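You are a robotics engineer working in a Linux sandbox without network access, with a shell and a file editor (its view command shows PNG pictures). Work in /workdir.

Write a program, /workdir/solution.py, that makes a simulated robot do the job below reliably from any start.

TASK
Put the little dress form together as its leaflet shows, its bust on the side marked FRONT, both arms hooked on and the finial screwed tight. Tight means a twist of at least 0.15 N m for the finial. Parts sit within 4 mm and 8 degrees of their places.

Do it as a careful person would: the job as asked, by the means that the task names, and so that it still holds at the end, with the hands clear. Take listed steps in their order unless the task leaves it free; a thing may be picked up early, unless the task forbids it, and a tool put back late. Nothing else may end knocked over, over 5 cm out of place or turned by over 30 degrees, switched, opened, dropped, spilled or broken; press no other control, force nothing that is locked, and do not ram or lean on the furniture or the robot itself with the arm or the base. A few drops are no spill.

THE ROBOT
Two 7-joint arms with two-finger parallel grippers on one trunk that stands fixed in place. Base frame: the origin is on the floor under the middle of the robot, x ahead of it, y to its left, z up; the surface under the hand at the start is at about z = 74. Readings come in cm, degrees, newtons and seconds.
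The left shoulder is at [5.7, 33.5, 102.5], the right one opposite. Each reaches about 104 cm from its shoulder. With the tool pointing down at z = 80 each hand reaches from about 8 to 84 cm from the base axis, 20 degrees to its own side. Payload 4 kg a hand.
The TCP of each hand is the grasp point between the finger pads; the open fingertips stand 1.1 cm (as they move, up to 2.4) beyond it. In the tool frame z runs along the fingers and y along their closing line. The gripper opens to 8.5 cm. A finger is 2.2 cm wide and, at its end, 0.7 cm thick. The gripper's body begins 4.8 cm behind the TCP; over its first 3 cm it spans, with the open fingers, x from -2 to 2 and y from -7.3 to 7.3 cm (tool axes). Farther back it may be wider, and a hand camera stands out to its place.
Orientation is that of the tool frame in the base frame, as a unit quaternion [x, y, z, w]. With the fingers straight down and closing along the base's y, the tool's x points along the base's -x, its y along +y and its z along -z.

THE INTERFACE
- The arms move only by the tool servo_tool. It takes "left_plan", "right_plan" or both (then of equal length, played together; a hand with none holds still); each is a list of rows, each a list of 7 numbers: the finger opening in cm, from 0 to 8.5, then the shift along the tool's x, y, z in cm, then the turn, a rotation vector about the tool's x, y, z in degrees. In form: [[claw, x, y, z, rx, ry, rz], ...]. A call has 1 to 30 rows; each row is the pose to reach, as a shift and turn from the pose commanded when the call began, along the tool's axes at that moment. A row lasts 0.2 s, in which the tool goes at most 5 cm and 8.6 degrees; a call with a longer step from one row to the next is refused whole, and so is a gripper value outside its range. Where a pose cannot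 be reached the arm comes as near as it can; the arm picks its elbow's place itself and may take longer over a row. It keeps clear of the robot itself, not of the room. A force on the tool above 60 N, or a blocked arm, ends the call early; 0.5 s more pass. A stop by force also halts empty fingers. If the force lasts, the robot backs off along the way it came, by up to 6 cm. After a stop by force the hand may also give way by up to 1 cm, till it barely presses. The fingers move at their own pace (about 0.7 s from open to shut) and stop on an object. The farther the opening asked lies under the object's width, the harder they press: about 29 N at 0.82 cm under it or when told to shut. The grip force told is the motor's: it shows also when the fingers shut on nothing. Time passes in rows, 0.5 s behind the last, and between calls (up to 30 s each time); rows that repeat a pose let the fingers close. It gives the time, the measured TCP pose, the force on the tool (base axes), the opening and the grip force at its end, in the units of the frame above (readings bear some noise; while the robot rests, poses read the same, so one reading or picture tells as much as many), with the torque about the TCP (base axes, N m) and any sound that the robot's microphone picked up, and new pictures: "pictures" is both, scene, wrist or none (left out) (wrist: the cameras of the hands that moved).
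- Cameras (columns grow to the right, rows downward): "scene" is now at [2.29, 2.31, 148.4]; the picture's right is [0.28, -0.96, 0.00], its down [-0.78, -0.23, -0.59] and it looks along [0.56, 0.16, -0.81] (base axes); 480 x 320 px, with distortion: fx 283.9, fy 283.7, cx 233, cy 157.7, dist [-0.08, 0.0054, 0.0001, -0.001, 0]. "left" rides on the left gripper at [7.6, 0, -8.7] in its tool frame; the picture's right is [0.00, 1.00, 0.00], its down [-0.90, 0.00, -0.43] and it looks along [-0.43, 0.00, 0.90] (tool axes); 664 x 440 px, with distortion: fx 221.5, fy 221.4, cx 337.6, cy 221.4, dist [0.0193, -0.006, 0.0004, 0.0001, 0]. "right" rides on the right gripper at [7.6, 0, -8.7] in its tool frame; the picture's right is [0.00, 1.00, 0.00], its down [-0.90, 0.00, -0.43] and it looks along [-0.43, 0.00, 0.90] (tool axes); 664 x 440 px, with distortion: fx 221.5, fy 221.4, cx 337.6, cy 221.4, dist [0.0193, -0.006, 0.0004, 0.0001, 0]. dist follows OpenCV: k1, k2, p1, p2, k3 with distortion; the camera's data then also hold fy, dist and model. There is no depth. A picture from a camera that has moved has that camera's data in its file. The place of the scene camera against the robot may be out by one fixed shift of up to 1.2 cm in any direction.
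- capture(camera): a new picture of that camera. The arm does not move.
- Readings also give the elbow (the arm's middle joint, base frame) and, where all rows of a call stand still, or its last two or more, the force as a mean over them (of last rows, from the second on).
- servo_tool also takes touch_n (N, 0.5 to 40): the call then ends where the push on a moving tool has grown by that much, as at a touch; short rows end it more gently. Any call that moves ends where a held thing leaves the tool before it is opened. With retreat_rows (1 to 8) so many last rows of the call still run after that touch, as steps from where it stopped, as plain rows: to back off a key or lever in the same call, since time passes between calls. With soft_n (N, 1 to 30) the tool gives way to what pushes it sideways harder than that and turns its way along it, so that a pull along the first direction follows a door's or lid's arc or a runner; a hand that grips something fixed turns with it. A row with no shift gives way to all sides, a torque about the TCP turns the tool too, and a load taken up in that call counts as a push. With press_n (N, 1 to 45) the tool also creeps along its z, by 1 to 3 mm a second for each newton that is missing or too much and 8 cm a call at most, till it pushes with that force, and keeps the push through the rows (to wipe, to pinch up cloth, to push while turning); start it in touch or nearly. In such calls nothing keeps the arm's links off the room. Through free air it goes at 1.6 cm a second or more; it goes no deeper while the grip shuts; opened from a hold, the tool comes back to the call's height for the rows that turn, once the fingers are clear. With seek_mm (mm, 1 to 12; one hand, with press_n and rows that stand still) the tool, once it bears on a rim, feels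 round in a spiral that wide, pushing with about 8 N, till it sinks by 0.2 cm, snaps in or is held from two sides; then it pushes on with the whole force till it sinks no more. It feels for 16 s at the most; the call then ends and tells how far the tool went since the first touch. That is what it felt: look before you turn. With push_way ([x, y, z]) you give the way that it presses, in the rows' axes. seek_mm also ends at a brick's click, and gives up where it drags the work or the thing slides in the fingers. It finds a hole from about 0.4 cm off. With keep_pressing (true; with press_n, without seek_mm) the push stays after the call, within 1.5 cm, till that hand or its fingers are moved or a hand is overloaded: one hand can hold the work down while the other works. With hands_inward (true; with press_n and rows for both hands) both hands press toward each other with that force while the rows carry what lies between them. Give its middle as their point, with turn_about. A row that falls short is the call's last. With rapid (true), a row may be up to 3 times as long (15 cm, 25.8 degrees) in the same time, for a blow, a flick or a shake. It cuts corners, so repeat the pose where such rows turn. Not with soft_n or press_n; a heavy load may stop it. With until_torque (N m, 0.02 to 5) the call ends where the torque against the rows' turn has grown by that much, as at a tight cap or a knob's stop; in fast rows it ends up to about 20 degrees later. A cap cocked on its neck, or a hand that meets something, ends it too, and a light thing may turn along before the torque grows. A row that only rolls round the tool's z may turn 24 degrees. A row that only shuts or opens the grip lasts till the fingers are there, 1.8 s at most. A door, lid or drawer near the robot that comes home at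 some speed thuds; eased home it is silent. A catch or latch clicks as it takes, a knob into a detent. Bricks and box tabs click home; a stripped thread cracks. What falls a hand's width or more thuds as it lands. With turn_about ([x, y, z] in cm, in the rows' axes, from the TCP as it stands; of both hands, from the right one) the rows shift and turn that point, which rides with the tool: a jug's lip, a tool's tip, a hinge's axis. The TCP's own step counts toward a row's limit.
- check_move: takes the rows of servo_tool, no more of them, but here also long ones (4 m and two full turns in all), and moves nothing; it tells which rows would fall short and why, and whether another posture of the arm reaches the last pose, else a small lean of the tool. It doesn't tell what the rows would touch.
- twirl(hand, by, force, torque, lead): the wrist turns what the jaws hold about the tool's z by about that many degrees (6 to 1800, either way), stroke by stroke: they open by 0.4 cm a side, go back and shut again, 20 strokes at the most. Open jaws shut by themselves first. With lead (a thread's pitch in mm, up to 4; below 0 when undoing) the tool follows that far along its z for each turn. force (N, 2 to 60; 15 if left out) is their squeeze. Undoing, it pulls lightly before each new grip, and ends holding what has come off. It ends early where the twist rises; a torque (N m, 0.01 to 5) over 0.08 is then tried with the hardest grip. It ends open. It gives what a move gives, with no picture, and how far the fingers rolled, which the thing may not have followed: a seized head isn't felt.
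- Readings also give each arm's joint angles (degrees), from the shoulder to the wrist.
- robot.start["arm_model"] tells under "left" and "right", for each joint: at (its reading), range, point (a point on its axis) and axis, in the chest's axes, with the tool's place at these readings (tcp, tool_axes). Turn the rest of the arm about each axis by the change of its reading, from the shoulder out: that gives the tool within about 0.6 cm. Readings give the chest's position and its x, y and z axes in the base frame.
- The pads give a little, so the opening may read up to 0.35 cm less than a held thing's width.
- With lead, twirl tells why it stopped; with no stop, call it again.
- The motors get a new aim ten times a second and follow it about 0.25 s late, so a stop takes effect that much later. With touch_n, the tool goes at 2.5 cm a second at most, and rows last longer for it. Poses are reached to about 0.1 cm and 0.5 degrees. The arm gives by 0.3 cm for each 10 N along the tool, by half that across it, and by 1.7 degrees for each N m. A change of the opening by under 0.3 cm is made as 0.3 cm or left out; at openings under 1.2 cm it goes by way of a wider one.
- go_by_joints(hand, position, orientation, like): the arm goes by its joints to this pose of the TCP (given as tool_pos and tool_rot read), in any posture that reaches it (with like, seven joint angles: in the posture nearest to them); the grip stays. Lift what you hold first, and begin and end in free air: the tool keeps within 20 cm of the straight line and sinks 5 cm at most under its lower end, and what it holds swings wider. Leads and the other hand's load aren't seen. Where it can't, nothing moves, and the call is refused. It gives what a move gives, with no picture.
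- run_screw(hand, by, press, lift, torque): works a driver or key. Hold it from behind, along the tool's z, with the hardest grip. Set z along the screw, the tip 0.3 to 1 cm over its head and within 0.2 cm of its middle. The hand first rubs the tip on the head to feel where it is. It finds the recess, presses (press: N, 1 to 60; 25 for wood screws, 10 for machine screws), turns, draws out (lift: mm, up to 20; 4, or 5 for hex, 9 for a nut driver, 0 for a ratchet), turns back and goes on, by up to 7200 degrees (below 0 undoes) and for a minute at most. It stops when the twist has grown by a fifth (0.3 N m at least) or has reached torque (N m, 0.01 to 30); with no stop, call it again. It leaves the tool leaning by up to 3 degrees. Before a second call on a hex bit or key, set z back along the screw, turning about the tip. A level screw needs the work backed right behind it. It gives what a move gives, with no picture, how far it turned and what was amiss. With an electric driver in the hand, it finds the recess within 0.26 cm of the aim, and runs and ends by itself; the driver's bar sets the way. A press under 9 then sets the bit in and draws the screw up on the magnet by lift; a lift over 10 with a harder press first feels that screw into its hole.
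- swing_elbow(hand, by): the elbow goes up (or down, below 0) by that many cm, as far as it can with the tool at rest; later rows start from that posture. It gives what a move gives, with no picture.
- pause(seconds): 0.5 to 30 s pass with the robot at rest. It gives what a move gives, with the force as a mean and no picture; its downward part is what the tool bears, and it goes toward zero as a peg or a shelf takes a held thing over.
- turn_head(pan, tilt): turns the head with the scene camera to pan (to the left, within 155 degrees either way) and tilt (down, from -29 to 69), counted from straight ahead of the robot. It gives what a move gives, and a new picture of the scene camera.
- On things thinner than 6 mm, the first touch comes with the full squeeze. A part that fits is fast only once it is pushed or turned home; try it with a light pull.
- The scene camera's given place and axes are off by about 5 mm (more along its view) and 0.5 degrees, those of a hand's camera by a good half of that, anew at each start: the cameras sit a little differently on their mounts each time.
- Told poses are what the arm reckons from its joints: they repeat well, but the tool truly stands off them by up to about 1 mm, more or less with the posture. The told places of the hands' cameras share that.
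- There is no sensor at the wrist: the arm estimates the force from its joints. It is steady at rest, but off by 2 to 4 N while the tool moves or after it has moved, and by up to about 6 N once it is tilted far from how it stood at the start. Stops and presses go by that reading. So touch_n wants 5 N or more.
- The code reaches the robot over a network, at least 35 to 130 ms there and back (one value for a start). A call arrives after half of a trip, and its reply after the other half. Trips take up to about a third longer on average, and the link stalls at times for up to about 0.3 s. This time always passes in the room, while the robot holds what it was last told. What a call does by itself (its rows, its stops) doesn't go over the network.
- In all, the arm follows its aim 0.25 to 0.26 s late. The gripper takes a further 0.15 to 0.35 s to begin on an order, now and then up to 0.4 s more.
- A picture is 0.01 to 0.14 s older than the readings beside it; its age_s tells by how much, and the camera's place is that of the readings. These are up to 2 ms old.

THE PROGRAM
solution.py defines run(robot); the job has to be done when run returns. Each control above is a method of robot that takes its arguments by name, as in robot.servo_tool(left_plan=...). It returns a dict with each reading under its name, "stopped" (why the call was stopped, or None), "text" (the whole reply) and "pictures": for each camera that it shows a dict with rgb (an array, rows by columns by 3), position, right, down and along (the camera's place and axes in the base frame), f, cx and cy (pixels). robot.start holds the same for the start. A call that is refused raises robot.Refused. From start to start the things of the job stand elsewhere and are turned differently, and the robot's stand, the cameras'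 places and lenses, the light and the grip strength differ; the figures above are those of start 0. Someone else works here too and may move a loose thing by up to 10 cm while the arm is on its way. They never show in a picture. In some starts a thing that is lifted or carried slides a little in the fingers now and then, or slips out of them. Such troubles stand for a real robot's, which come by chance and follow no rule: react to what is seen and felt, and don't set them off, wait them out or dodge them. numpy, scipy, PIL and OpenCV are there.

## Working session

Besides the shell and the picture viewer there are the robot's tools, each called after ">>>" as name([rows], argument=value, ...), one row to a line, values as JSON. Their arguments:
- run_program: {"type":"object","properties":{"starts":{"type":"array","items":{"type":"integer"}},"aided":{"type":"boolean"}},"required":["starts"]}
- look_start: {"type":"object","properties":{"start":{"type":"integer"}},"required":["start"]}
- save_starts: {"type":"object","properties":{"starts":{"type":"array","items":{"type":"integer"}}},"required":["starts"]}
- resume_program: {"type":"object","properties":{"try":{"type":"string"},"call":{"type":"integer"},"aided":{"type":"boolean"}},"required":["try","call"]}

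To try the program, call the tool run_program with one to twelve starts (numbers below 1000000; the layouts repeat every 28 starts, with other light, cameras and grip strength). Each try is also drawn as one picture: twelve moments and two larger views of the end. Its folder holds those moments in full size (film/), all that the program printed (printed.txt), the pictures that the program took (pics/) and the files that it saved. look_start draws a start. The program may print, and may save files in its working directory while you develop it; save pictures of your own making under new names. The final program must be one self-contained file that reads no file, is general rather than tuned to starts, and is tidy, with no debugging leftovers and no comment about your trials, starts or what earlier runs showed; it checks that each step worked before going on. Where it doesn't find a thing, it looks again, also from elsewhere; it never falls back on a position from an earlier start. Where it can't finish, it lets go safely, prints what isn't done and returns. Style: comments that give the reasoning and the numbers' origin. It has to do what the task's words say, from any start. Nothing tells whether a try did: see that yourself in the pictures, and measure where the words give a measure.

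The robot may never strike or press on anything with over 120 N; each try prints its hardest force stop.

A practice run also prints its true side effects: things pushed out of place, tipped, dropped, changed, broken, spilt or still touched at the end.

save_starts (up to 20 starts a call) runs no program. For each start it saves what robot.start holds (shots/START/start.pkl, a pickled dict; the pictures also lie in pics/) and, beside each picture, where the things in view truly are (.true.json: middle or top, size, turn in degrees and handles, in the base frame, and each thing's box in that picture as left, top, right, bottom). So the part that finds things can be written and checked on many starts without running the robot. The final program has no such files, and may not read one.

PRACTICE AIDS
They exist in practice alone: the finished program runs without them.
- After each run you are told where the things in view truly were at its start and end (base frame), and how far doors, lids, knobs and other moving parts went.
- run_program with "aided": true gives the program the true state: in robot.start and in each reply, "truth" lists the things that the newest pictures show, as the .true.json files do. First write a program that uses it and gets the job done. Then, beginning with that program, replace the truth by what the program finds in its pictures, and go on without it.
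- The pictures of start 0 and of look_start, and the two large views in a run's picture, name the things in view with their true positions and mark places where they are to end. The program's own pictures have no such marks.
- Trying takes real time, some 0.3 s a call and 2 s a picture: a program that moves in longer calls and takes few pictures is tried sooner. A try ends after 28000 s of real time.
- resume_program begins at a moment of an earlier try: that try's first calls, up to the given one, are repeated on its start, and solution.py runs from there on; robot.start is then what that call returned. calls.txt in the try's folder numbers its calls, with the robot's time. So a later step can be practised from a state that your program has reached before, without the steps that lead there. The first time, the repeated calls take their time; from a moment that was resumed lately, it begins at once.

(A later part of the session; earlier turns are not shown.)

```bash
        if not inside[0] or view.cast(view.to_flat(pixel), view.hides)[0][0] < np.inf:
            return np.inf
        sight = point - view.pose[:3, 3]
        return np.linalg.norm(sight) / (0.5 + max(0, -unit(sight)[2]))
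    return [view for view in sorted(views, key=remoteness)[:count] if remoteness(view) < np.inf]


def search(kind, hull, views, allowed, others):
    """The best fit of a part among the hull's matches, or None if none is borne out by its edges."""
    taken = np.zeros_like(allowed)
    for solid, pose in others:
        taken |= hull.near(solid, pose, 0.3)
    best, best_score = None, 0
    matches = hull.matches(kind, allowed & ~taken, taken)
    for score, pose in matches:
        fit = on_table(kind, pose)
        seeing = best_views(views, put(pose, fit.solid.middle), 3)
        if seeing and score > 0.6 * matches[0][0]:
            adjust([fit], seeing, (6, 4, 3, 2), others)
            if fit.support > 0.45 and fit.support + 0.5 * score > best_score:
                best, best_score = fit, fit.support + 0.5 * score
    return best


class Room:
    """The table's height and bounds, and whatever stands on it that is not of the kit."""

    LEAFLET_SLOPE = np.radians(60)      # the leaflets lean back at 52 degrees to the table; this is safe

    def __init__(self, hull):
        self.table = hull.table
        blocked = hull.full[0] > 0.5
        middle_x, middle_y = (GRID_X > 35) & (GRID_X < 72), np.abs(GRID_Y + 10) < 45
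        rows = ndimage.minimum_filter1d(blocked[:, middle_y].mean(1), 9, origin=-4)
        columns = blocked[middle_x].mean(0)
        self.back = min(GRID_X[(rows > 0.45) & (GRID_X > 70)], default=GRID_X[-1])
        self.left = min(GRID_Y[(columns > 0.9) & (GRID_Y > 30)], default=GRID_Y[-1])
        self.cells = ((GRID_X > 30) & (GRID_X < self.back - 0.8))[:, None] & (GRID_Y < self.left - 1.5)
        self.clutter = np.zeros((0, 3))

    def note_clutter(self, hull, parts):
        """Keeps what is full in the hull and is no known part, as points to stay clear of."""
        strange = self.cells.copy()
        for solid, pose in parts:
            strange &= ~hull.near(solid, pose, 1.7)
        full = np.logical_and.accumulate(hull.full[1:] > 0.6, axis=0) & strange
        full &= ndimage.binary_opening(full[0], np.ones((3, 3)))
        rim = full & ~ndimage.binary_erosion(full, np.ones((3, 5, 5)), border_value=0)
        rim[:, ::2] = rim[:, :, ::2] = False
        points = hull.places[1:][rim]
        self.clutter = np.vstack([points, points + 0.7 * UP])

    def distance(self, points):
        """Of each point: the distance from the table, and from the wall and the leaflets."""
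        x, y, z = np.moveaxis(points, -1, 0)
        behind = (self.back - x) * np.sin(self.LEAFLET_SLOPE) + (z - self.table) * np.cos(self.LEAFLET_SLOPE)
        return z - self.table, np.minimum(behind, self.left - y)


E
python3 - <<'E'
s=open('/workdir/src/20_view.py').read()
s=s.replace("def __init__(self, picture, mount, tool=None):","def __init__(self, picture, mount, tool=None, opening=OPEN):").replace("self.mount, self.tool = mount, tool","self.mount, self.tool, self.opening = mount, tool, opening")
open('/workdir/src/20_view.py','w').write(s)
E
cat > src/30_chain.py <<'E'
# ---------------------------------------------------------------- the arms' joints

class Chain:
    """The kinematics of one arm, from robot.start["arm_model"]."""

    def __init__(self, start, hand):
        model, axes, chest = start["arm_model"][hand], np.array(start["chest axes"]), start["chest position"]
        self.side, self.zero = SIDE[hand], np.array(model["at"])
        self.low, self.high = np.array(model["range"]).T
        self.points = np.array(model["point"]) @ axes + chest
        self.axes = np.array([unit(a) for a in np.array(model["axis"]) @ axes])
        self.tool = shift(*(np.array(model["tcp"]) @ axes + chest))
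        self.tool[:3, :3] = Rotation.from_matrix((np.array(model["tool_axes"]) @ axes).T).as_matrix()
        self.cross = np.array([np.cross(np.eye(3), a) for a in self.axes])
        self.wrist = put(inv(self.tool), self.points[5])

    def forward(self, joints):
        """For rows of joint angles: the tool's poses, and the joints' points and axes."""
        angles = np.radians(np.atleast_2d(joints) - self.zero)[..., None, None]
        turns = np.eye(3) + np.sin(angles) * self.cross + (1 - np.cos(angles)) * (self.cross @ self.cross)
        pose, points, axes = np.tile(np.eye(4), (len(turns), 1, 1)), [], []
        for k in range(7):
            points.append(pose[:, :3, :3] @ self.points[k] + pose[:, :3, 3])
            axes.append(pose[:, :3, :3] @ self.axes[k])
            pose[:, :3, :3] = pose[:, :3, :3] @ turns[:, k]
            pose[:, :3, 3] = points[k] - pose[:, :3, :3] @ self.points[k]
        return pose @ self.tool, np.stack(points, 1), np.stack(axes, 1)

    def solve(self, goal, seeds, rounds):
        """Joint angles that reach a pose with the least motion from each seed, as the arm does."""
        joints = np.array(seeds, float, ndmin=2)
        for _ in range(rounds):
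            poses, points, axes = self.forward(joints)
            turning = Rotation.from_matrix(goal[:3, :3] @ poses[:, :3, :3].transpose(0, 2, 1)).as_rotvec()
            error = np.c_[goal[:3, 3] - poses[:, :3, 3], 30 * turning]      # a radian weighs as 30 cm
            if np.abs(error).max() < 0.01:
                break
            slopes = np.concatenate([np.cross(axes, poses[:, None, :3, 3] - points), 30 * axes], 2)
            step = np.degrees(slopes @ np.linalg.solve(slopes.transpose(0, 2, 1) @ slopes + 2 * np.eye(6),
                                                       error[..., None]))[..., 0]
            joints += step * np.minimum(1, 35 / (np.abs(step).max(1, keepdims=True) + 1e-9))
            joints[:, 1::2] = joints[:, 1::2].clip(self.low[1::2], self.high[1::2])
        return joints, np.linalg.norm(error, axis=1) < 0.08

    def strain(self, goal):
        """A quick guess of how awkward a pose is, from the wrist's place; inf if out of reach.

        Upper arm and forearm span 73.5 cm. A hand that points back at its own shoulder is awkward.
        """
        line = put(goal, self.wrist) - self.points[1]
        span = np.linalg.norm(line)
        if not 30 < span < 72.6:
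            return np.inf
        return ((max(0, span - 66) / 5) ** 2 + (max(0, 42 - span) / 8) ** 2
                + (max(0, angle(line, goal[:3, 2]) - 100) / 20) ** 2)

    def postures(self, goal):
        """Postures that reach a pose with the elbow up and the wrist bent the usual way, best first."""
        line = put(goal, self.wrist) - self.points[1]
        seeds = np.array([[-self.side * heading(line) + 0.7 * swing, 40, swing, 75, roll, 65, 0]
                          for swing in (-50, -20, 15) for roll in (-70, 0, 70)])
        tools = self.forward(seeds)[0]
        seeds[:, 6] = [np.degrees(np.arctan2(t[:3, 1] @ goal[:3, 0] - t[:3, 0] @ goal[:3, 1],
                                             t[:3, 0] @ goal[:3, 0] + t[:3, 1] @ goal[:3, 1])) for t in tools]
        seeds[:, 6] *= np.sign(self.axes[6] @ self.tool[:3, 2])
        joints, reached = self.solve(goal, seeds, 25)
        joints[:, ::2] = (joints[:, ::2] + 180) % 360 - 180
        joints = joints[reached & (joints[:, 5] > 12) & (np.abs(joints[:, 4]) < 150) & self.within(joints)]
        room = np.minimum(joints - self.low, self.high - joints)
        cost = (((np.maximum(0, 35 - room) / 15) ** 2).sum(1) + ((joints[:, 2] + 20) / 45) ** 2
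                + (joints[:, 4] / 120) ** 2 + (np.maximum(0, 35 - joints[:, 5]) / 15) ** 2)
        return joints[np.argsort(cost)]

    def within(self, joints):
        return (np.minimum(joints - self.low, self.high - joints) > (4, 4, 4, 7, 4, 2, 5)).all(-1)

    def follow(self, joints, poses):
        """The postures along a row of poses, or None if a joint runs out on the way."""
        path = []
        for pose in poses:
            (joints,), (reached,) = self.solve(pose, joints, 8)
            if not (reached and self.within(joints)):
                return None
            path.append(joints)
        return np.array(path)


def between(start, goal, step=4.0, twist=8.0):
    """Poses along the straight way to a goal, at most `step` cm and `twist` degrees apart."""
    change = six(inv(start) @ goal)
    count = max(1, int(np.ceil(max(np.linalg.norm(change[:3]) / step, np.linalg.norm(change[3:]) / twist))))
    return [start @ from_six(change * k / count) for k in range(1, count + 1)]


E
cat > src/40_rig.py <<'E'
# ---------------------------------------------------------------- moving and looking

class Slipped(Trouble):
    """The part is no longer between the fingers."""


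class Hand:
    """One arm with its gripper and camera."""

    def __init__(self, start, name):
        self.name, self.chain = name, Chain(start, name)
        self.mount = np.zeros(6)        # the camera's true pose in its told frame
        self.aim = None                 # the pose last commanded
        self.opening = OPEN             # the opening last commanded
        self.load = None                # the Thing in its fingers,
        self.held = None                # that thing's pose in the tool frame,
        self.width = None               # and its width there
        self.update(start)
        self.aim = self.tool

    def update(self, reply):
        self.tool = shift(*reply[self.name + "_tool_pos"])
        self.tool[:3, :3] = Rotation.from_quat(reply[self.name + "_tool_rot"]).as_matrix()
        self.joints = np.array(reply[self.name + "_joint angles"], float)
        self.gap = float(reply[self.name + "_grip_width"])
        self.force = np.array(reply[self.name + "_wrist_force"], float)
        self.torque = np.array(reply[self.name + "_wrist_torque"], float)

    def solids(self, with_camera=True):
        load = [(self.load.solid, self.tool @ self.held)] if self.load else []
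        return [(hand_at(self.gap, with_camera=with_camera), self.tool)] + load


# The links between the joints' points (and the tool's back end), with their radii and a margin.
LINKS = ((1, 3, 6.0), (3, 5, 5.5), (5, 6, 4.8))
TRUNK = np.array([(0, 0, z) for z in range(80, 156, 5)], float)     # the mast with the head on it


class Rig:
    """The robot, and what it knows of the table."""

    def __init__(self, robot):
        self.robot = robot
        self.hands = {name: Hand(robot.start, name) for name in HANDS}
        self.things = {name: Thing(name, name.split()[0]) for name in
                       ("foot", "bust", "hip", "waist", "pole", "arm 1", "arm 2", "finial", "cap")}
        self.room = None

    def other(self, hand):
        return self.hands[OTHER[hand.name]]

    def call(self, control, **arguments):
        try:
            reply = getattr(self.robot, control)(**arguments)
        except self.robot.Refused as refusal:
            raise Trouble(f"{control} was refused: {refusal}") from None
        for hand in self.hands.values():
            hand.update(reply)
        return reply

    def known(self, *but):
        """(solid, pose) of the parts that are neither lost nor held."""
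        return [(t.solid, t.pose) for t in self.things.values() if t.pose is not None and t not in but]

    # ------------------------------------------------------------ looking

    def view_of(self, hand, picture):
        view = View(picture, hand.mount, hand.tool, hand.gap)
        view.hides = hand.solids(with_camera=False) + self.other(hand).solids()
        return view

    def look(self, hand):
        return self.view_of(hand, self.call("capture", camera=hand.name)["pictures"][hand.name])

    # ------------------------------------------------------------ keeping clear

    def obstacles(self, *but, beside=None):
        """Points on everything to keep clear of; with `beside`, on that hand's fellow too."""
        solids = self.known(*but) + (self.other(beside).solids() if beside else [])
        clutter = [self.room.clutter] if self.room else []
        return np.vstack([np.zeros((0, 3))] + clutter + [put(pose, solid.skin) for solid, pose in solids])

    def hand_clearance(self, poses, opening, points):
        """The least distance of the hand in these poses from the points and walls, and from the table."""
        shape, least, lowest = hand_at(opening), 5.0, np.inf
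        for pose in poses:
            least = min(least, shape.distance(put(inv(pose), points), 3.0).min(initial=5.0))
            if self.room:
                table, walls = self.room.distance(put(pose, shape.points))
                least, lowest = min(least, walls.min()), min(lowest, table.min())
        return least, lowest

    def load_clearance(self, solid, poses, points):
        least = 5.0
        for pose in poses:
            least = min(least, solid.distance(put(inv(pose), points), 3.0).min(initial=5.0),
                        self.room.distance(put(pose, solid.points))[1].min())
        return least

    def link_clearance(self, hand, path, points, fellow=None):
        """The least distance of the arm's links from the points, the room and the other arm."""
        def balls(chain, joints):
            at = chain.forward(joints)[1]
            steps = np.linspace(0, 1, 8)[:, None]
            centres = np.concatenate([at[:, a, None] + steps * (at[:, b] - at[:, a])[:, None] for a, b, _ in LINKS], 1)
            return centres.reshape(-1, 3), np.tile(np.repeat([r for *_, r in LINKS], len(steps)), len(at))
        centres, radii = balls(hand.chain, path)
        least = (cKDTree(TRUNK).query(centres)[0] - radii - 12).min()
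        if len(points):
            least = min(least, (cKDTree(points[::2]).query(centres)[0] - radii).min())
        if self.room:
            least = min(least, (np.minimum(*self.room.distance(centres)) - radii).min())
        if fellow is not None:
            theirs, their_radii = balls(self.other(hand).chain, fellow)
            tools = hand.chain.forward(path)[0]
            body = np.concatenate([put(tool, [(0, 0, -6), (0, 0, -14)]) for tool in tools])
            centres, radii = np.vstack([centres, body]), np.r_[radii, np.full(len(body), 8.0)]
            least = min(least, (np.linalg.norm(centres[:, None] - theirs, axis=2) - radii[:, None] - their_radii).min())
        return least

    def clearance(self, hand, path, points):
        """The least room that the arm, hand and load have along a row of postures."""
        poses = hand.chain.forward(path)[0]
        least = min(self.link_clearance(hand, path, points, self.other(hand).joints),
                    *self.hand_clearance(poses, max(hand.gap, hand.opening), points))
        if hand.load:
            poses = poses @ hand.held
            least = min(least, self.load_clearance(hand.load.solid, poses, points),
                        min(put(pose, hand.load.solid.points)[:, 2].min() for pose in poses) - self.room.table)
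        return least

    # ------------------------------------------------------------ short moves

    def servo(self, hand, poses, **options):
        """Leads the tool through these poses. Gives why it stopped early, or None."""
        poses = list(poses) + [poses[-1]] * 2       # two more rows let it settle
        for first in range(0, len(poses), 30):
            part, base = poses[first:first + 30], hand.aim
            rows = [[float(hand.opening), *six(inv(base) @ pose).tolist()] for pose in part]
            stopped = self.call("servo_tool", pictures="none", **{hand.name + "_plan": rows}, **options)["stopped"]
            hand.aim = part[-1]
            if stopped:     # the aim then lies on the rows' line, as far along as the tool got
                line = [p for a, b in zip([base] + part, part) for p in between(a, b, 0.02, 0.2)]
                hand.aim = min(line, key=lambda pose: np.dot(gap(pose, hand.tool), (1, 0.1)))
            self.check_load(hand)
            if stopped:
                return stopped
        return None

    def move(self, hand, goal, step=3.0, **options):
        return self.servo(hand, between(hand.aim, goal, step), **options)

    def move_free(self, hand, goal, step=2.0):
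        """A straight move on which nothing ought to be met."""
        stopped = self.move(hand, goal, step)
        distance, turned_by = gap(hand.tool, goal)
        if stopped or distance > 0.6 or turned_by > 3:
            hand.aim = hand.aim if stopped else hand.tool
            raise Trouble(f"the {hand.name} hand ended {distance:.1f} cm short of its goal ({stopped})")

    def true_aim(self, hand, goal):
        """What to command so that the readings, which trail the aim a little, come to `goal`."""
        return placed(hand.aim @ inv(hand.tool) @ goal, goal[:3, 3] + hand.aim[:3, 3] - hand.tool[:3, 3])

    def grip(self, hand, opening):
        hand.opening = float(np.clip(opening, 0, OPEN))
        self.call("servo_tool", pictures="none", **{hand.name + "_plan": [[hand.opening] + [0.0] * 6] * 4})

    def check_load(self, hand):
        """The pads give by 0.35 cm at the most, so fingers that have shut further are empty."""
        if hand.load and hand.gap < hand.width - 0.55:
            lost, hand.load = hand.load, None
            lost.last_seen = put(hand.tool @ hand.held, lost.solid.middle)
            raise Slipped(f"the {lost.name} has slipped out of the {hand.name} hand")

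    # ------------------------------------------------------------ long moves

    def route(self, hand, goal):
        """Postures to pass on the way to a posture, joined by straight lines in the joints.

        The shortest clear chain is sought among both ends, raised or drawn back by various amounts.
        """
        chain, points = hand.chain, self.obstacles(beside=hand)
        nodes = [hand.joints, goal]
        for joints in nodes[:2]:
            tool = chain.forward(joints)[0][0]
            home = (44, chain.side * 18, tool[2, 3]) - tool[:3, 3]
            for back, rise in ((0, 6), (0, 14), (0.3, 8), (0.6, 8), (0.6, 18), (1, 12), (1, 24), (-0.3, 10)):
                path = chain.follow(joints, between(tool, shift(*(back * home + rise * UP)) @ tool, 6.0))
                if path is not None:
                    nodes.append(path[-1])
        nodes += [np.r_[(a[:6] + b[:6]) / 2, c[6]] for a, b in zip(nodes[5:7], nodes[:-3:-1]) for c in (a, b)]
        rooms = [self.clearance(hand, node[None], points) for node in nodes]
        tips = chain.forward(nodes)[0][:, :3, 3]
        cost = {(a, b): 8 + np.linalg.norm(tips[a] - tips[b]) + 0.15 * np.abs(nodes[a] - nodes[b]).max()
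                for a, b in itertools.permutations(range(len(nodes)), 2)
                if all(k < 2 or rooms[k] > 2 for k in (a, b))}
        checked = set()
        while True:
            best = {0: (0.0, [0])}
            for _ in range(4):
                for (a, b), length in cost.items():
                    if a in best and best[a][0] + length < best.get(b, (np.inf,))[0]:
                        best[b] = (best[a][0] + length, best[a][1] + [b])
            if 1 not in best:
                return None
            order = best[1][1]
            for a, b in zip(order, order[1:]):
                if (a, b) not in checked:
                    count = int(np.abs(nodes[a] - nodes[b]) @ (0.5, 0.5, 0.35, 0.35, 0.2, 0.2, 0.1) / 1.2) + 2
                    path = np.linspace(nodes[a], nodes[b], count)
                    if self.clearance(hand, path, points) < min(2.0, 0.8 * rooms[a] - 0.1, 0.8 * rooms[b] - 0.1):
                        del cost[a, b]
                        break
                    checked.add((a, b))
            else:
                return [nodes[k] for k in order[1:]]

    def travel(self, hand, joints):
        """Takes the arm to a posture; the other arm makes way if it has to."""
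        if np.abs(joints - hand.joints).max() < 0.5:
            return
        stops = self.route(hand, joints)
        if stops is None and not self.other(hand).load and self.park(self.other(hand)):
            stops = self.route(hand, joints)
        if stops is None:
            raise Trouble(f"the {hand.name} arm finds no clear way")
        for stop in stops:
            # Short legs hold the robot to the line that was checked.
            count = int((np.abs(stop - hand.joints) / (35, 35, 45, 45, 60, 45, 110)).max()) + 1
            for posture in np.linspace(hand.joints, stop, count + 1)[1:]:
                goal = hand.chain.forward(posture)[0][0]
                stopped = self.call("go_by_joints", hand=hand.name, position=goal[:3, 3].tolist(), like=posture.tolist(),
                                    orientation=Rotation.from_matrix(goal[:3, :3]).as_quat().tolist())["stopped"]
                arrived = not stopped and gap(hand.tool, goal)[0] < 0.6
                hand.aim = goal if arrived else hand.tool
                self.check_load(hand)
                if not arrived:
                    raise Trouble(f"the {hand.name} arm was stopped on its way ({stopped})")

    def posture_for(self, hand, poses, points, fellow=None):
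        """A posture for the first pose from which the arm can go straight on through the others."""
        line = [p for a, b in zip(poses, poses[1:]) for p in between(a, b)]
        for joints in hand.chain.postures(poses[0])[:5]:
            path = hand.chain.follow(joints, [poses[0]] + line)
            if path is not None and self.link_clearance(hand, path, points, fellow) > 1.5:
                return joints
        return None

    def go_to(self, hand, *poses):
        """Takes the tool to the first pose, in a posture that suits the others too."""
        joints = self.posture_for(hand, poses, self.obstacles())
        if joints is None:
            raise Trouble(f"the {hand.name} arm has no posture for its next move")
        fellow, ahead = self.other(hand), hand.chain.follow(joints, [poses[0], *poses])
        ahead = joints[None] if ahead is None else ahead
        if not fellow.load:
            theirs = np.vstack([put(pose, solid.skin) for solid, pose in fellow.solids()])
            if min(self.link_clearance(hand, ahead, theirs, fellow.joints),
                   self.hand_clearance(poses, OPEN, theirs)[0]) < 2.9:
                self.park(fellow)
        self.travel(hand, joints)

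    def park(self, hand):
        """Draws a hand back before its own shoulder, high over the table. Tells if it had to move."""
        side = hand.chain.side
        if hand.tool[0, 3] < 41 and side * hand.tool[1, 3] > 29 and hand.tool[2, 3] > 102:
            return False
        options = [self.posture_for(hand, [placed(lean(side * head, 0), (38, side * 33, 105))], self.obstacles())
                   for head in (90, 180, 270)]
        self.travel(hand, min((j for j in options if j is not None), key=lambda j: abs(j[6] - hand.joints[6])))
        return True


E
cat > src/50_eyes.py <<'E'
# ---------------------------------------------------------------- keeping track of the parts

TABLE = 74.0        # as told; the survey measures it again


class Watch(Rig):
    """Finds the parts, and looks at them again whenever it matters."""

    def sweep(self, hand, stations):
        """Pictures from high over the table; each station is (x, y, z, head, tilt, flip), left-handed."""
        views, side = [], hand.chain.side
        self.grip(hand, OPEN)
        for x, y, z, head, tilt, flip in stations:
            try:
                self.go_to(hand, placed(lean(side * head, tilt, flip), (x, side * y, z)))
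            except Trouble as trouble:
                print(f"A viewpoint is left out: {trouble}.")
                continue
            self.servo(hand, [hand.aim])
            views.append(self.look(hand))
        return views

    def find(self, views, hull, allowed=True):
        """Seeks all lost parts in these views, the large ones first."""
        for thing in self.things.values():
            if thing.pose is None and all(hand.load is not thing for hand in self.hands.values()):
                fit = search(thing.kind, hull, views, self.room.cells & allowed, self.known())
                thing.pose = fit.pose if fit else None

    def survey(self):
        """Maps the table, finds the parts, and calibrates both hands' cameras on them."""
        views = [self.view_of(hand, self.robot.start["pictures"][hand.name]) for hand in self.hands.values()]
        mounts = [hand.mount for hand in self.hands.values()]
        adjust([], views, (12, 8, 5, 3), mounts=mounts)
        self.room = Room(Hull(views, TABLE))
        self.room.back = max(self.room.back, 80.0)
        # The hand turns by half a turn on the way, which tells a camera's errors from a part's place.
        for hand in self.hands.values():
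            views += self.sweep(hand, [(50, 20, 102, 90, 0, False), (67, 27, 100, 0, 25, True),
                                       (66, 6, 98, 0, 30, True), (52, 8, 96, 180, 0, False)])
            self.park(hand)
        hull = Hull(views, TABLE)
        self.room = Room(hull)
        self.find(views, hull)
        found = [thing for thing in self.things.values() if thing.pose is not None]
        fits = [on_table(thing.kind, thing.pose) for thing in found]
        for fit in fits:
            fit.slack[2] = 0.2
        adjust(fits, views, (4, 3, 2, 2), mounts=mounts)
        for thing, fit in zip(found, fits):
            thing.pose = fit.pose
        self.room.note_clutter(Hull(views, TABLE), self.known())


E
cat > dev/hooks.py <<'E'
# ---- development hooks (not part of the final program)
import pickle, time
np.set_printoptions(precision=2,suppress=True,linewidth=200)
TRUE={'square pole':'pole','hip section':'hip','waist section':'waist','bust section':'bust','padded arm':'arm','neck cap':'cap','finial':'finial','dress form foot':'foot'}
LOG=dict(views=[],fits=[]); TRUTH={}
def note_truth(r):
    T={}
    for t in r.get('truth') or []:
        if t['name'] in TRUE: T.setdefault(TRUE[t['name']],[]).append(t)
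    TRUTH.update(T)
def versus(kind,pose):
    if pose is None: return 'LOST'
    m=put(pose,SHAPES[kind].middle); s=f'{m} z-axis {pose[:3,2].round(3)} yaw {heading(pose[:3,0]):.1f}'
    if kind in TRUTH:
        t=min(TRUTH[kind],key=lambda t:np.linalg.norm(m-t['centre'])); s+=f" | err {m-t['centre']} true yaw {t['yaw']} tilt {t['tilt']}"
    return s
_call=Rig.call; NCALL=[0]
def call(self,control,**a):
    r=_call(self,control,**a); NCALL[0]+=1; note_truth(r); self.time=r['time_s']
    if r.get('stopped'): print(f'  [{NCALL[0]}] {control} stopped:',r['stopped'][:110],{h.name:h.force for h in self.hands.values()})
    return r
Rig.call=call
_view_of=Rig.view_of
def view_of(self,hand,picture):
    v=_view_of(self,hand,picture); v.id=len(LOG['views'])
    LOG['views'].append(dict(pic=dict(picture),hand=hand.name,tool=hand.tool,gap=hand.gap,mount=hand.mount.copy(),call=NCALL[0],truth=dict(TRUTH),
        load=(hand.load.kind,hand.held) if hand.load else None,other=(self.other(hand).tool,self.other(hand).gap),known={t.name:t.pose for t in self.things.values()}))
    return v
Rig.view_of=view_of
def dump():
    for v in LOG['views']:
        if not isinstance(v['pic']['rgb'],bytes): v['pic']['rgb']=cv2.imencode('.png',v['pic']['rgb'])[1].tobytes()
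    pickle.dump(LOG,open('log.pkl','wb'))
E
cat > dev/t_survey.py <<'E'
def run(robot):
    note_truth(robot.start); w=Watch(robot); t=time.process_time()
    try:
        w.survey()
        for th in w.things.values(): print(th.name,versus(th.kind,th.pose))
        print({h.name:h.mount for h in w.hands.values()},'back',w.room.back,'left',w.room.left,len(w.room.clutter),'cpu',time.process_time()-t,'t',w.time)
    finally: dump()
E
cat src/*.py dev/hooks.py dev/t_survey.py > solution.py; python3 -c "
import solution as s
print({k:len(v) for k,v in s.GRASPS.items()}, {k:len(v.skin) for k,v in s.SHAPES.items()}, len(s.hand_at(4).skin))"
```

```text
{'pole': 156, 'hip': 14, 'waist': 14, 'bust': 144, 'arm': 23, 'cap': 120, 'finial': 120} {'foot': 1820, 'pole': 728, 'hip': 1049, 'waist': 693, 'bust': 1519, 'arm': 474, 'cap': 135, 'finial': 187} 1845
```

>>> run_program(starts=[12,11], aided=true)

```text
start 12: the program crashed; ended at 12 s after 4 calls; force stops 0; side effects: none; picture: runs/009_start12/film.png
truly, at the start (base frame, cm): square pole middle [43.4, 15.4, 75.3], turned -52.0 degrees; hip section middle [76.0, 12.6, 76.3], turned -81.0 degrees; waist section middle [74.6, -0.9, 75.3], turned -77.0 degrees; bust section middle [47.8, -1.1, 78.0], turned 110.0 degrees; padded arm middle [51.0, -12.4, 74.7], turned -66.0 degrees; padded arm middle [66.1, -15.6, 74.7], turned -84.0 degrees; neck cap middle [60.9, 13.8, 74.5], turned -131.0 degrees; finial middle [65.0, -28.1, 75.4], turned 154.0 degrees; dress form foot middle [63.5, 0.0, 75.3], turned -90.0 degrees; pole holder middle [69.5, 25.0, 75.1], turned -90.0 degrees; broken gear middle [59.5, -40.5, 74.6], turned -90.0 degrees; crank middle [66.5, -54.2, 81.7], turned -90.0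 degrees
truly, at the end (base frame, cm): square pole middle [43.4, 15.4, 75.3], turned -52.0 degrees; hip section middle [76.0, 12.6, 76.3], turned -81.0 degrees; waist section middle [74.6, -0.9, 75.3], turned -77.0 degrees; bust section middle [47.8, -1.1, 78.0], turned 110.0 degrees; padded arm middle [51.0, -12.4, 74.7], turned -66.0 degrees; padded arm middle [66.1, -15.6, 74.7], turned -84.0 degrees; neck cap middle [60.9, 13.8, 74.5], turned -131.0 degrees; finial middle [65.0, -28.1, 75.4], turned 154.0 degrees; dress form foot middle [63.5, 0.0, 75.3], turned -90.0 degrees; pole holder middle [69.5, 25.0, 75.1], turned -90.0 degrees; broken gear middle [59.5, -40.5, 74.6], turned -90.0 degrees; crank middle [66.5, -54.2, 81.7], turned -90.0 degrees
Traceback (most recent call last):
  File "solution.py", line 1254, in run
    w.survey()
    ~~~~~~~~^^
  File "solution.py", line 1202, in survey
    views += self.sweep(hand, [(50, 20, 102, 90, 0, False), (67, 27, 100, 0, 25, True),
             ~~~~~~~~~~^^^^^^^^^^^^^^^^^^^^^^^^^^^^^^^^^^^^^^^^^^^^^^^^^^^^^^^^^^^^^^^^
  File "solution.py", line 1183, in sweep
    views.append(self.look(hand))
                 ~~~~~~~~~^^^^^^
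  File "solution.py", line 962, in look
    return self.view_of(hand, self.call("capture", camera=hand.name)["pictures"][hand.name])
                              ~~~~~~~~~^^^^^^^^^^^^^^^^^^^^^^^^^^^^^
  File "solution.py", line 1236, in call
    r=_call(self,control,**a); NCALL[0]+=1; note_truth(r); self.time=r['time_s']
  File "solution.py", line 947, in call
    hand.update(reply)
    ~~~~~~~~~~~^^^^^^^
  File "solution.py", line 911, in update
    self.tool = shift(*reply[self.name + "_tool_pos"])
                       ~~~~~^^^^^^^^^^^^^^^^^^^^^^^^^
KeyError: 'left_tool_pos'

start 11: the program crashed; ended at 11 s after 4 calls; force stops 0; side effects: none; picture: runs/009_start11/film.png
truly, at the start (base frame, cm): square pole middle [75.0, 2.8, 75.7], turned -44.0 degrees; hip section middle [54.6, 18.4, 76.3], turned -93.0 degrees; waist section middle [56.7, 6.1, 75.3], turned -67.0 degrees; bust section middle [56.5, -7.0, 78.0], turned -111.0 degrees; padded arm middle [54.5, -18.1, 74.7], turned -62.0 degrees; padded arm middle [63.0, -30.1, 74.7], turned -93.0 degrees; neck cap middle [73.5, 21.8, 74.5], turned -35.0 degrees; finial middle [77.2, -29.0, 75.4], turned -152.0 degrees; dress form foot middle [68.5, -10.0, 75.3], turned -90.0 degrees
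truly, at the end (base frame, cm): square pole middle [75.0, 2.8, 75.7], turned -44.0 degrees; hip section middle [54.6, 18.4, 76.3], turned -93.0 degrees; waist section middle [56.7, 6.1, 75.3], turned -67.0 degrees; bust section middle [56.5, -7.0, 78.0], turned -111.0 degrees; padded arm middle [54.5, -18.1, 74.7], turned -62.0 degrees; padded arm middle [63.0, -30.1, 74.7], turned -93.0 degrees; neck cap middle [73.5, 21.8, 74.5], turned -35.0 degrees; finial middle [77.2, -29.0, 75.4], turned -152.0 degrees; pole holder middle [74.5, 15.0, 75.1], turned -90.0 degrees; dress form foot middle [68.5, -10.0, 75.3], turned -90.0 degrees
Traceback (most recent call last):
  File "solution.py", line 1254, in run
    w.survey()
    ~~~~~~~~^^
  File "solution.py", line 1202, in survey
    views += self.sweep(hand, [(50, 20, 102, 90, 0, False), (67, 27, 100, 0, 25, True),
             ~~~~~~~~~~^^^^^^^^^^^^^^^^^^^^^^^^^^^^^^^^^^^^^^^^^^^^^^^^^^^^^^^^^^^^^^^^
  File "solution.py", line 1183, in sweep
    views.append(self.look(hand))
                 ~~~~~~~~~^^^^^^
  File "solution.py", line 962, in look
    return self.view_of(hand, self.call("capture", camera=hand.name)["pictures"][hand.name])
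                              ~~~~~~~~~^^^^^^^^^^^^^^^^^^^^^^^^^^^^^
  File "solution.py", line 1236, in call
    r=_call(self,control,**a); NCALL[0]+=1; note_truth(r); self.time=r['time_s']
  File "solution.py", line 947, in call
    hand.update(reply)
    ~~~~~~~~~~~^^^^^^^
  File "solution.py", line 911, in update
    self.tool = shift(*reply[self.name + "_tool_pos"])
                       ~~~~~^^^^^^^^^^^^^^^^^^^^^^^^^
KeyError: 'left_tool_pos'
```

```bash
cd /workdir && ls -la . src dev runs && wc -l src/*.py dev/*.py
```

```text
.:
total 104
drwxr-xr-x  8 agent agent  4096 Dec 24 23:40 .
drwxr-xr-x 22 root  root   4096 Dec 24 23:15 ..
drwxr-xr-x  2 agent agent  4096 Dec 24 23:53 dev
drwxr-xr-x  2 agent agent  4096 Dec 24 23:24 pics
drwxr-xr-x 10 agent agent  4096 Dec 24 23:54 runs
drwxr-xr-x 30 agent agent  4096 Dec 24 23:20 shots
-rw-r--r--  1 agent agent 63430 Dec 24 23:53 solution.py
drwxr-xr-x  2 agent agent  4096 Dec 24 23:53 src
drwxr-xr-x  3 agent agent  4096 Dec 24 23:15 start0
-rw-r--r--  1 agent agent   652 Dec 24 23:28 t.py
-rw-r--r--  1 agent agent   654 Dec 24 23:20 tab.py

dev:
total 47324
drwxr-xr-x 2 agent agent     4096 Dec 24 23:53 .
drwxr-xr-x 8 agent agent     4096 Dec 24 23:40 ..
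-rw-r--r-- 1 agent agent     2219 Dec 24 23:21 base.py
-rw-r--r-- 1 agent agent 48412772 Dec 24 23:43 draw.pkl
-rw-r--r-- 1 agent agent     1791 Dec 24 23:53 hooks.py
-rw-r--r-- 1 agent agent     4970 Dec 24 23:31 kin.py
-rw-r--r-- 1 agent agent     1315 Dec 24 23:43 mont.py
-rw-r--r-- 1 agent agent     7815 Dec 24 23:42 shapefit.py
-rw-r--r-- 1 agent agent      362 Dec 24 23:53 t_survey.py
-rw-r--r-- 1 agent agent     1189 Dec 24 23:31 tools.py

runs:
total 40
drwxr-xr-x 10 agent agent 4096 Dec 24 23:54 .
drwxr-xr-x  8 agent agent 4096 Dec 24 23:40 ..
drwxr-xr-x  3 agent agent 4096 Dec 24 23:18 002_start1
drwxr-xr-x  4 agent agent 4096 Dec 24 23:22 004_start12
drwxr-xr-x  4 agent agent 4096 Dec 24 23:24 005_start12
drwxr-xr-x  4 agent agent 4096 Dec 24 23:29 006_start12
drwxr-xr-x  4 agent agent 4096 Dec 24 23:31 007_start12
drwxr-xr-x  4 agent agent 4096 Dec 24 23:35 008_start12
drwxr-xr-x  4 agent agent 4096 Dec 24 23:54 009_start11
drwxr-xr-x  4 agent agent 4096 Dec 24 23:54 009_start12

src:
total 92
drwxr-xr-x 2 agent agent  4096 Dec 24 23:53 .
drwxr-xr-x 8 agent agent  4096 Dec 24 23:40 ..
-rw-r--r-- 1 agent agent  2192 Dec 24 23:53 00_head.py
-rw-r--r-- 1 agent agent  4368 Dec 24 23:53 10_solid.py
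-rw-r--r-- 1 agent agent  2186 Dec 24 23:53 12_hand.py
-rw-r--r-- 1 agent agent  7520 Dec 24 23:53 14_kit.py
-rw-r--r-- 1 agent agent  8899 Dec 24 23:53 20_view.py
-rw-r--r-- 1 agent agent  4983 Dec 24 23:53 22_fit.py
-rw-r--r-- 1 agent agent  8953 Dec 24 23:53 24_survey.py
-rw-r--r-- 1 agent agent  5316 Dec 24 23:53 30_chain.py
-rw-r--r-- 1 agent agent 14288 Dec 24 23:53 40_rig.py
-rw-r--r-- 1 agent agent  2572 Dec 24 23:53 50_eyes.py
   90 src/00_head.py
   94 src/10_solid.py
   42 src/12_hand.py
  133 src/14_kit.py
  173 src/20_view.py
   96 src/22_fit.py
  167 src/24_survey.py
   94 src/30_chain.py
  274 src/40_rig.py
   54 src/50_eyes.py
   41 dev/base.py
   33 dev/hooks.py
   88 dev/kin.py
   23 dev/mont.py
  109 dev/shapefit.py
    7 dev/t_survey.py
   19 dev/tools.py
 1537 total
```

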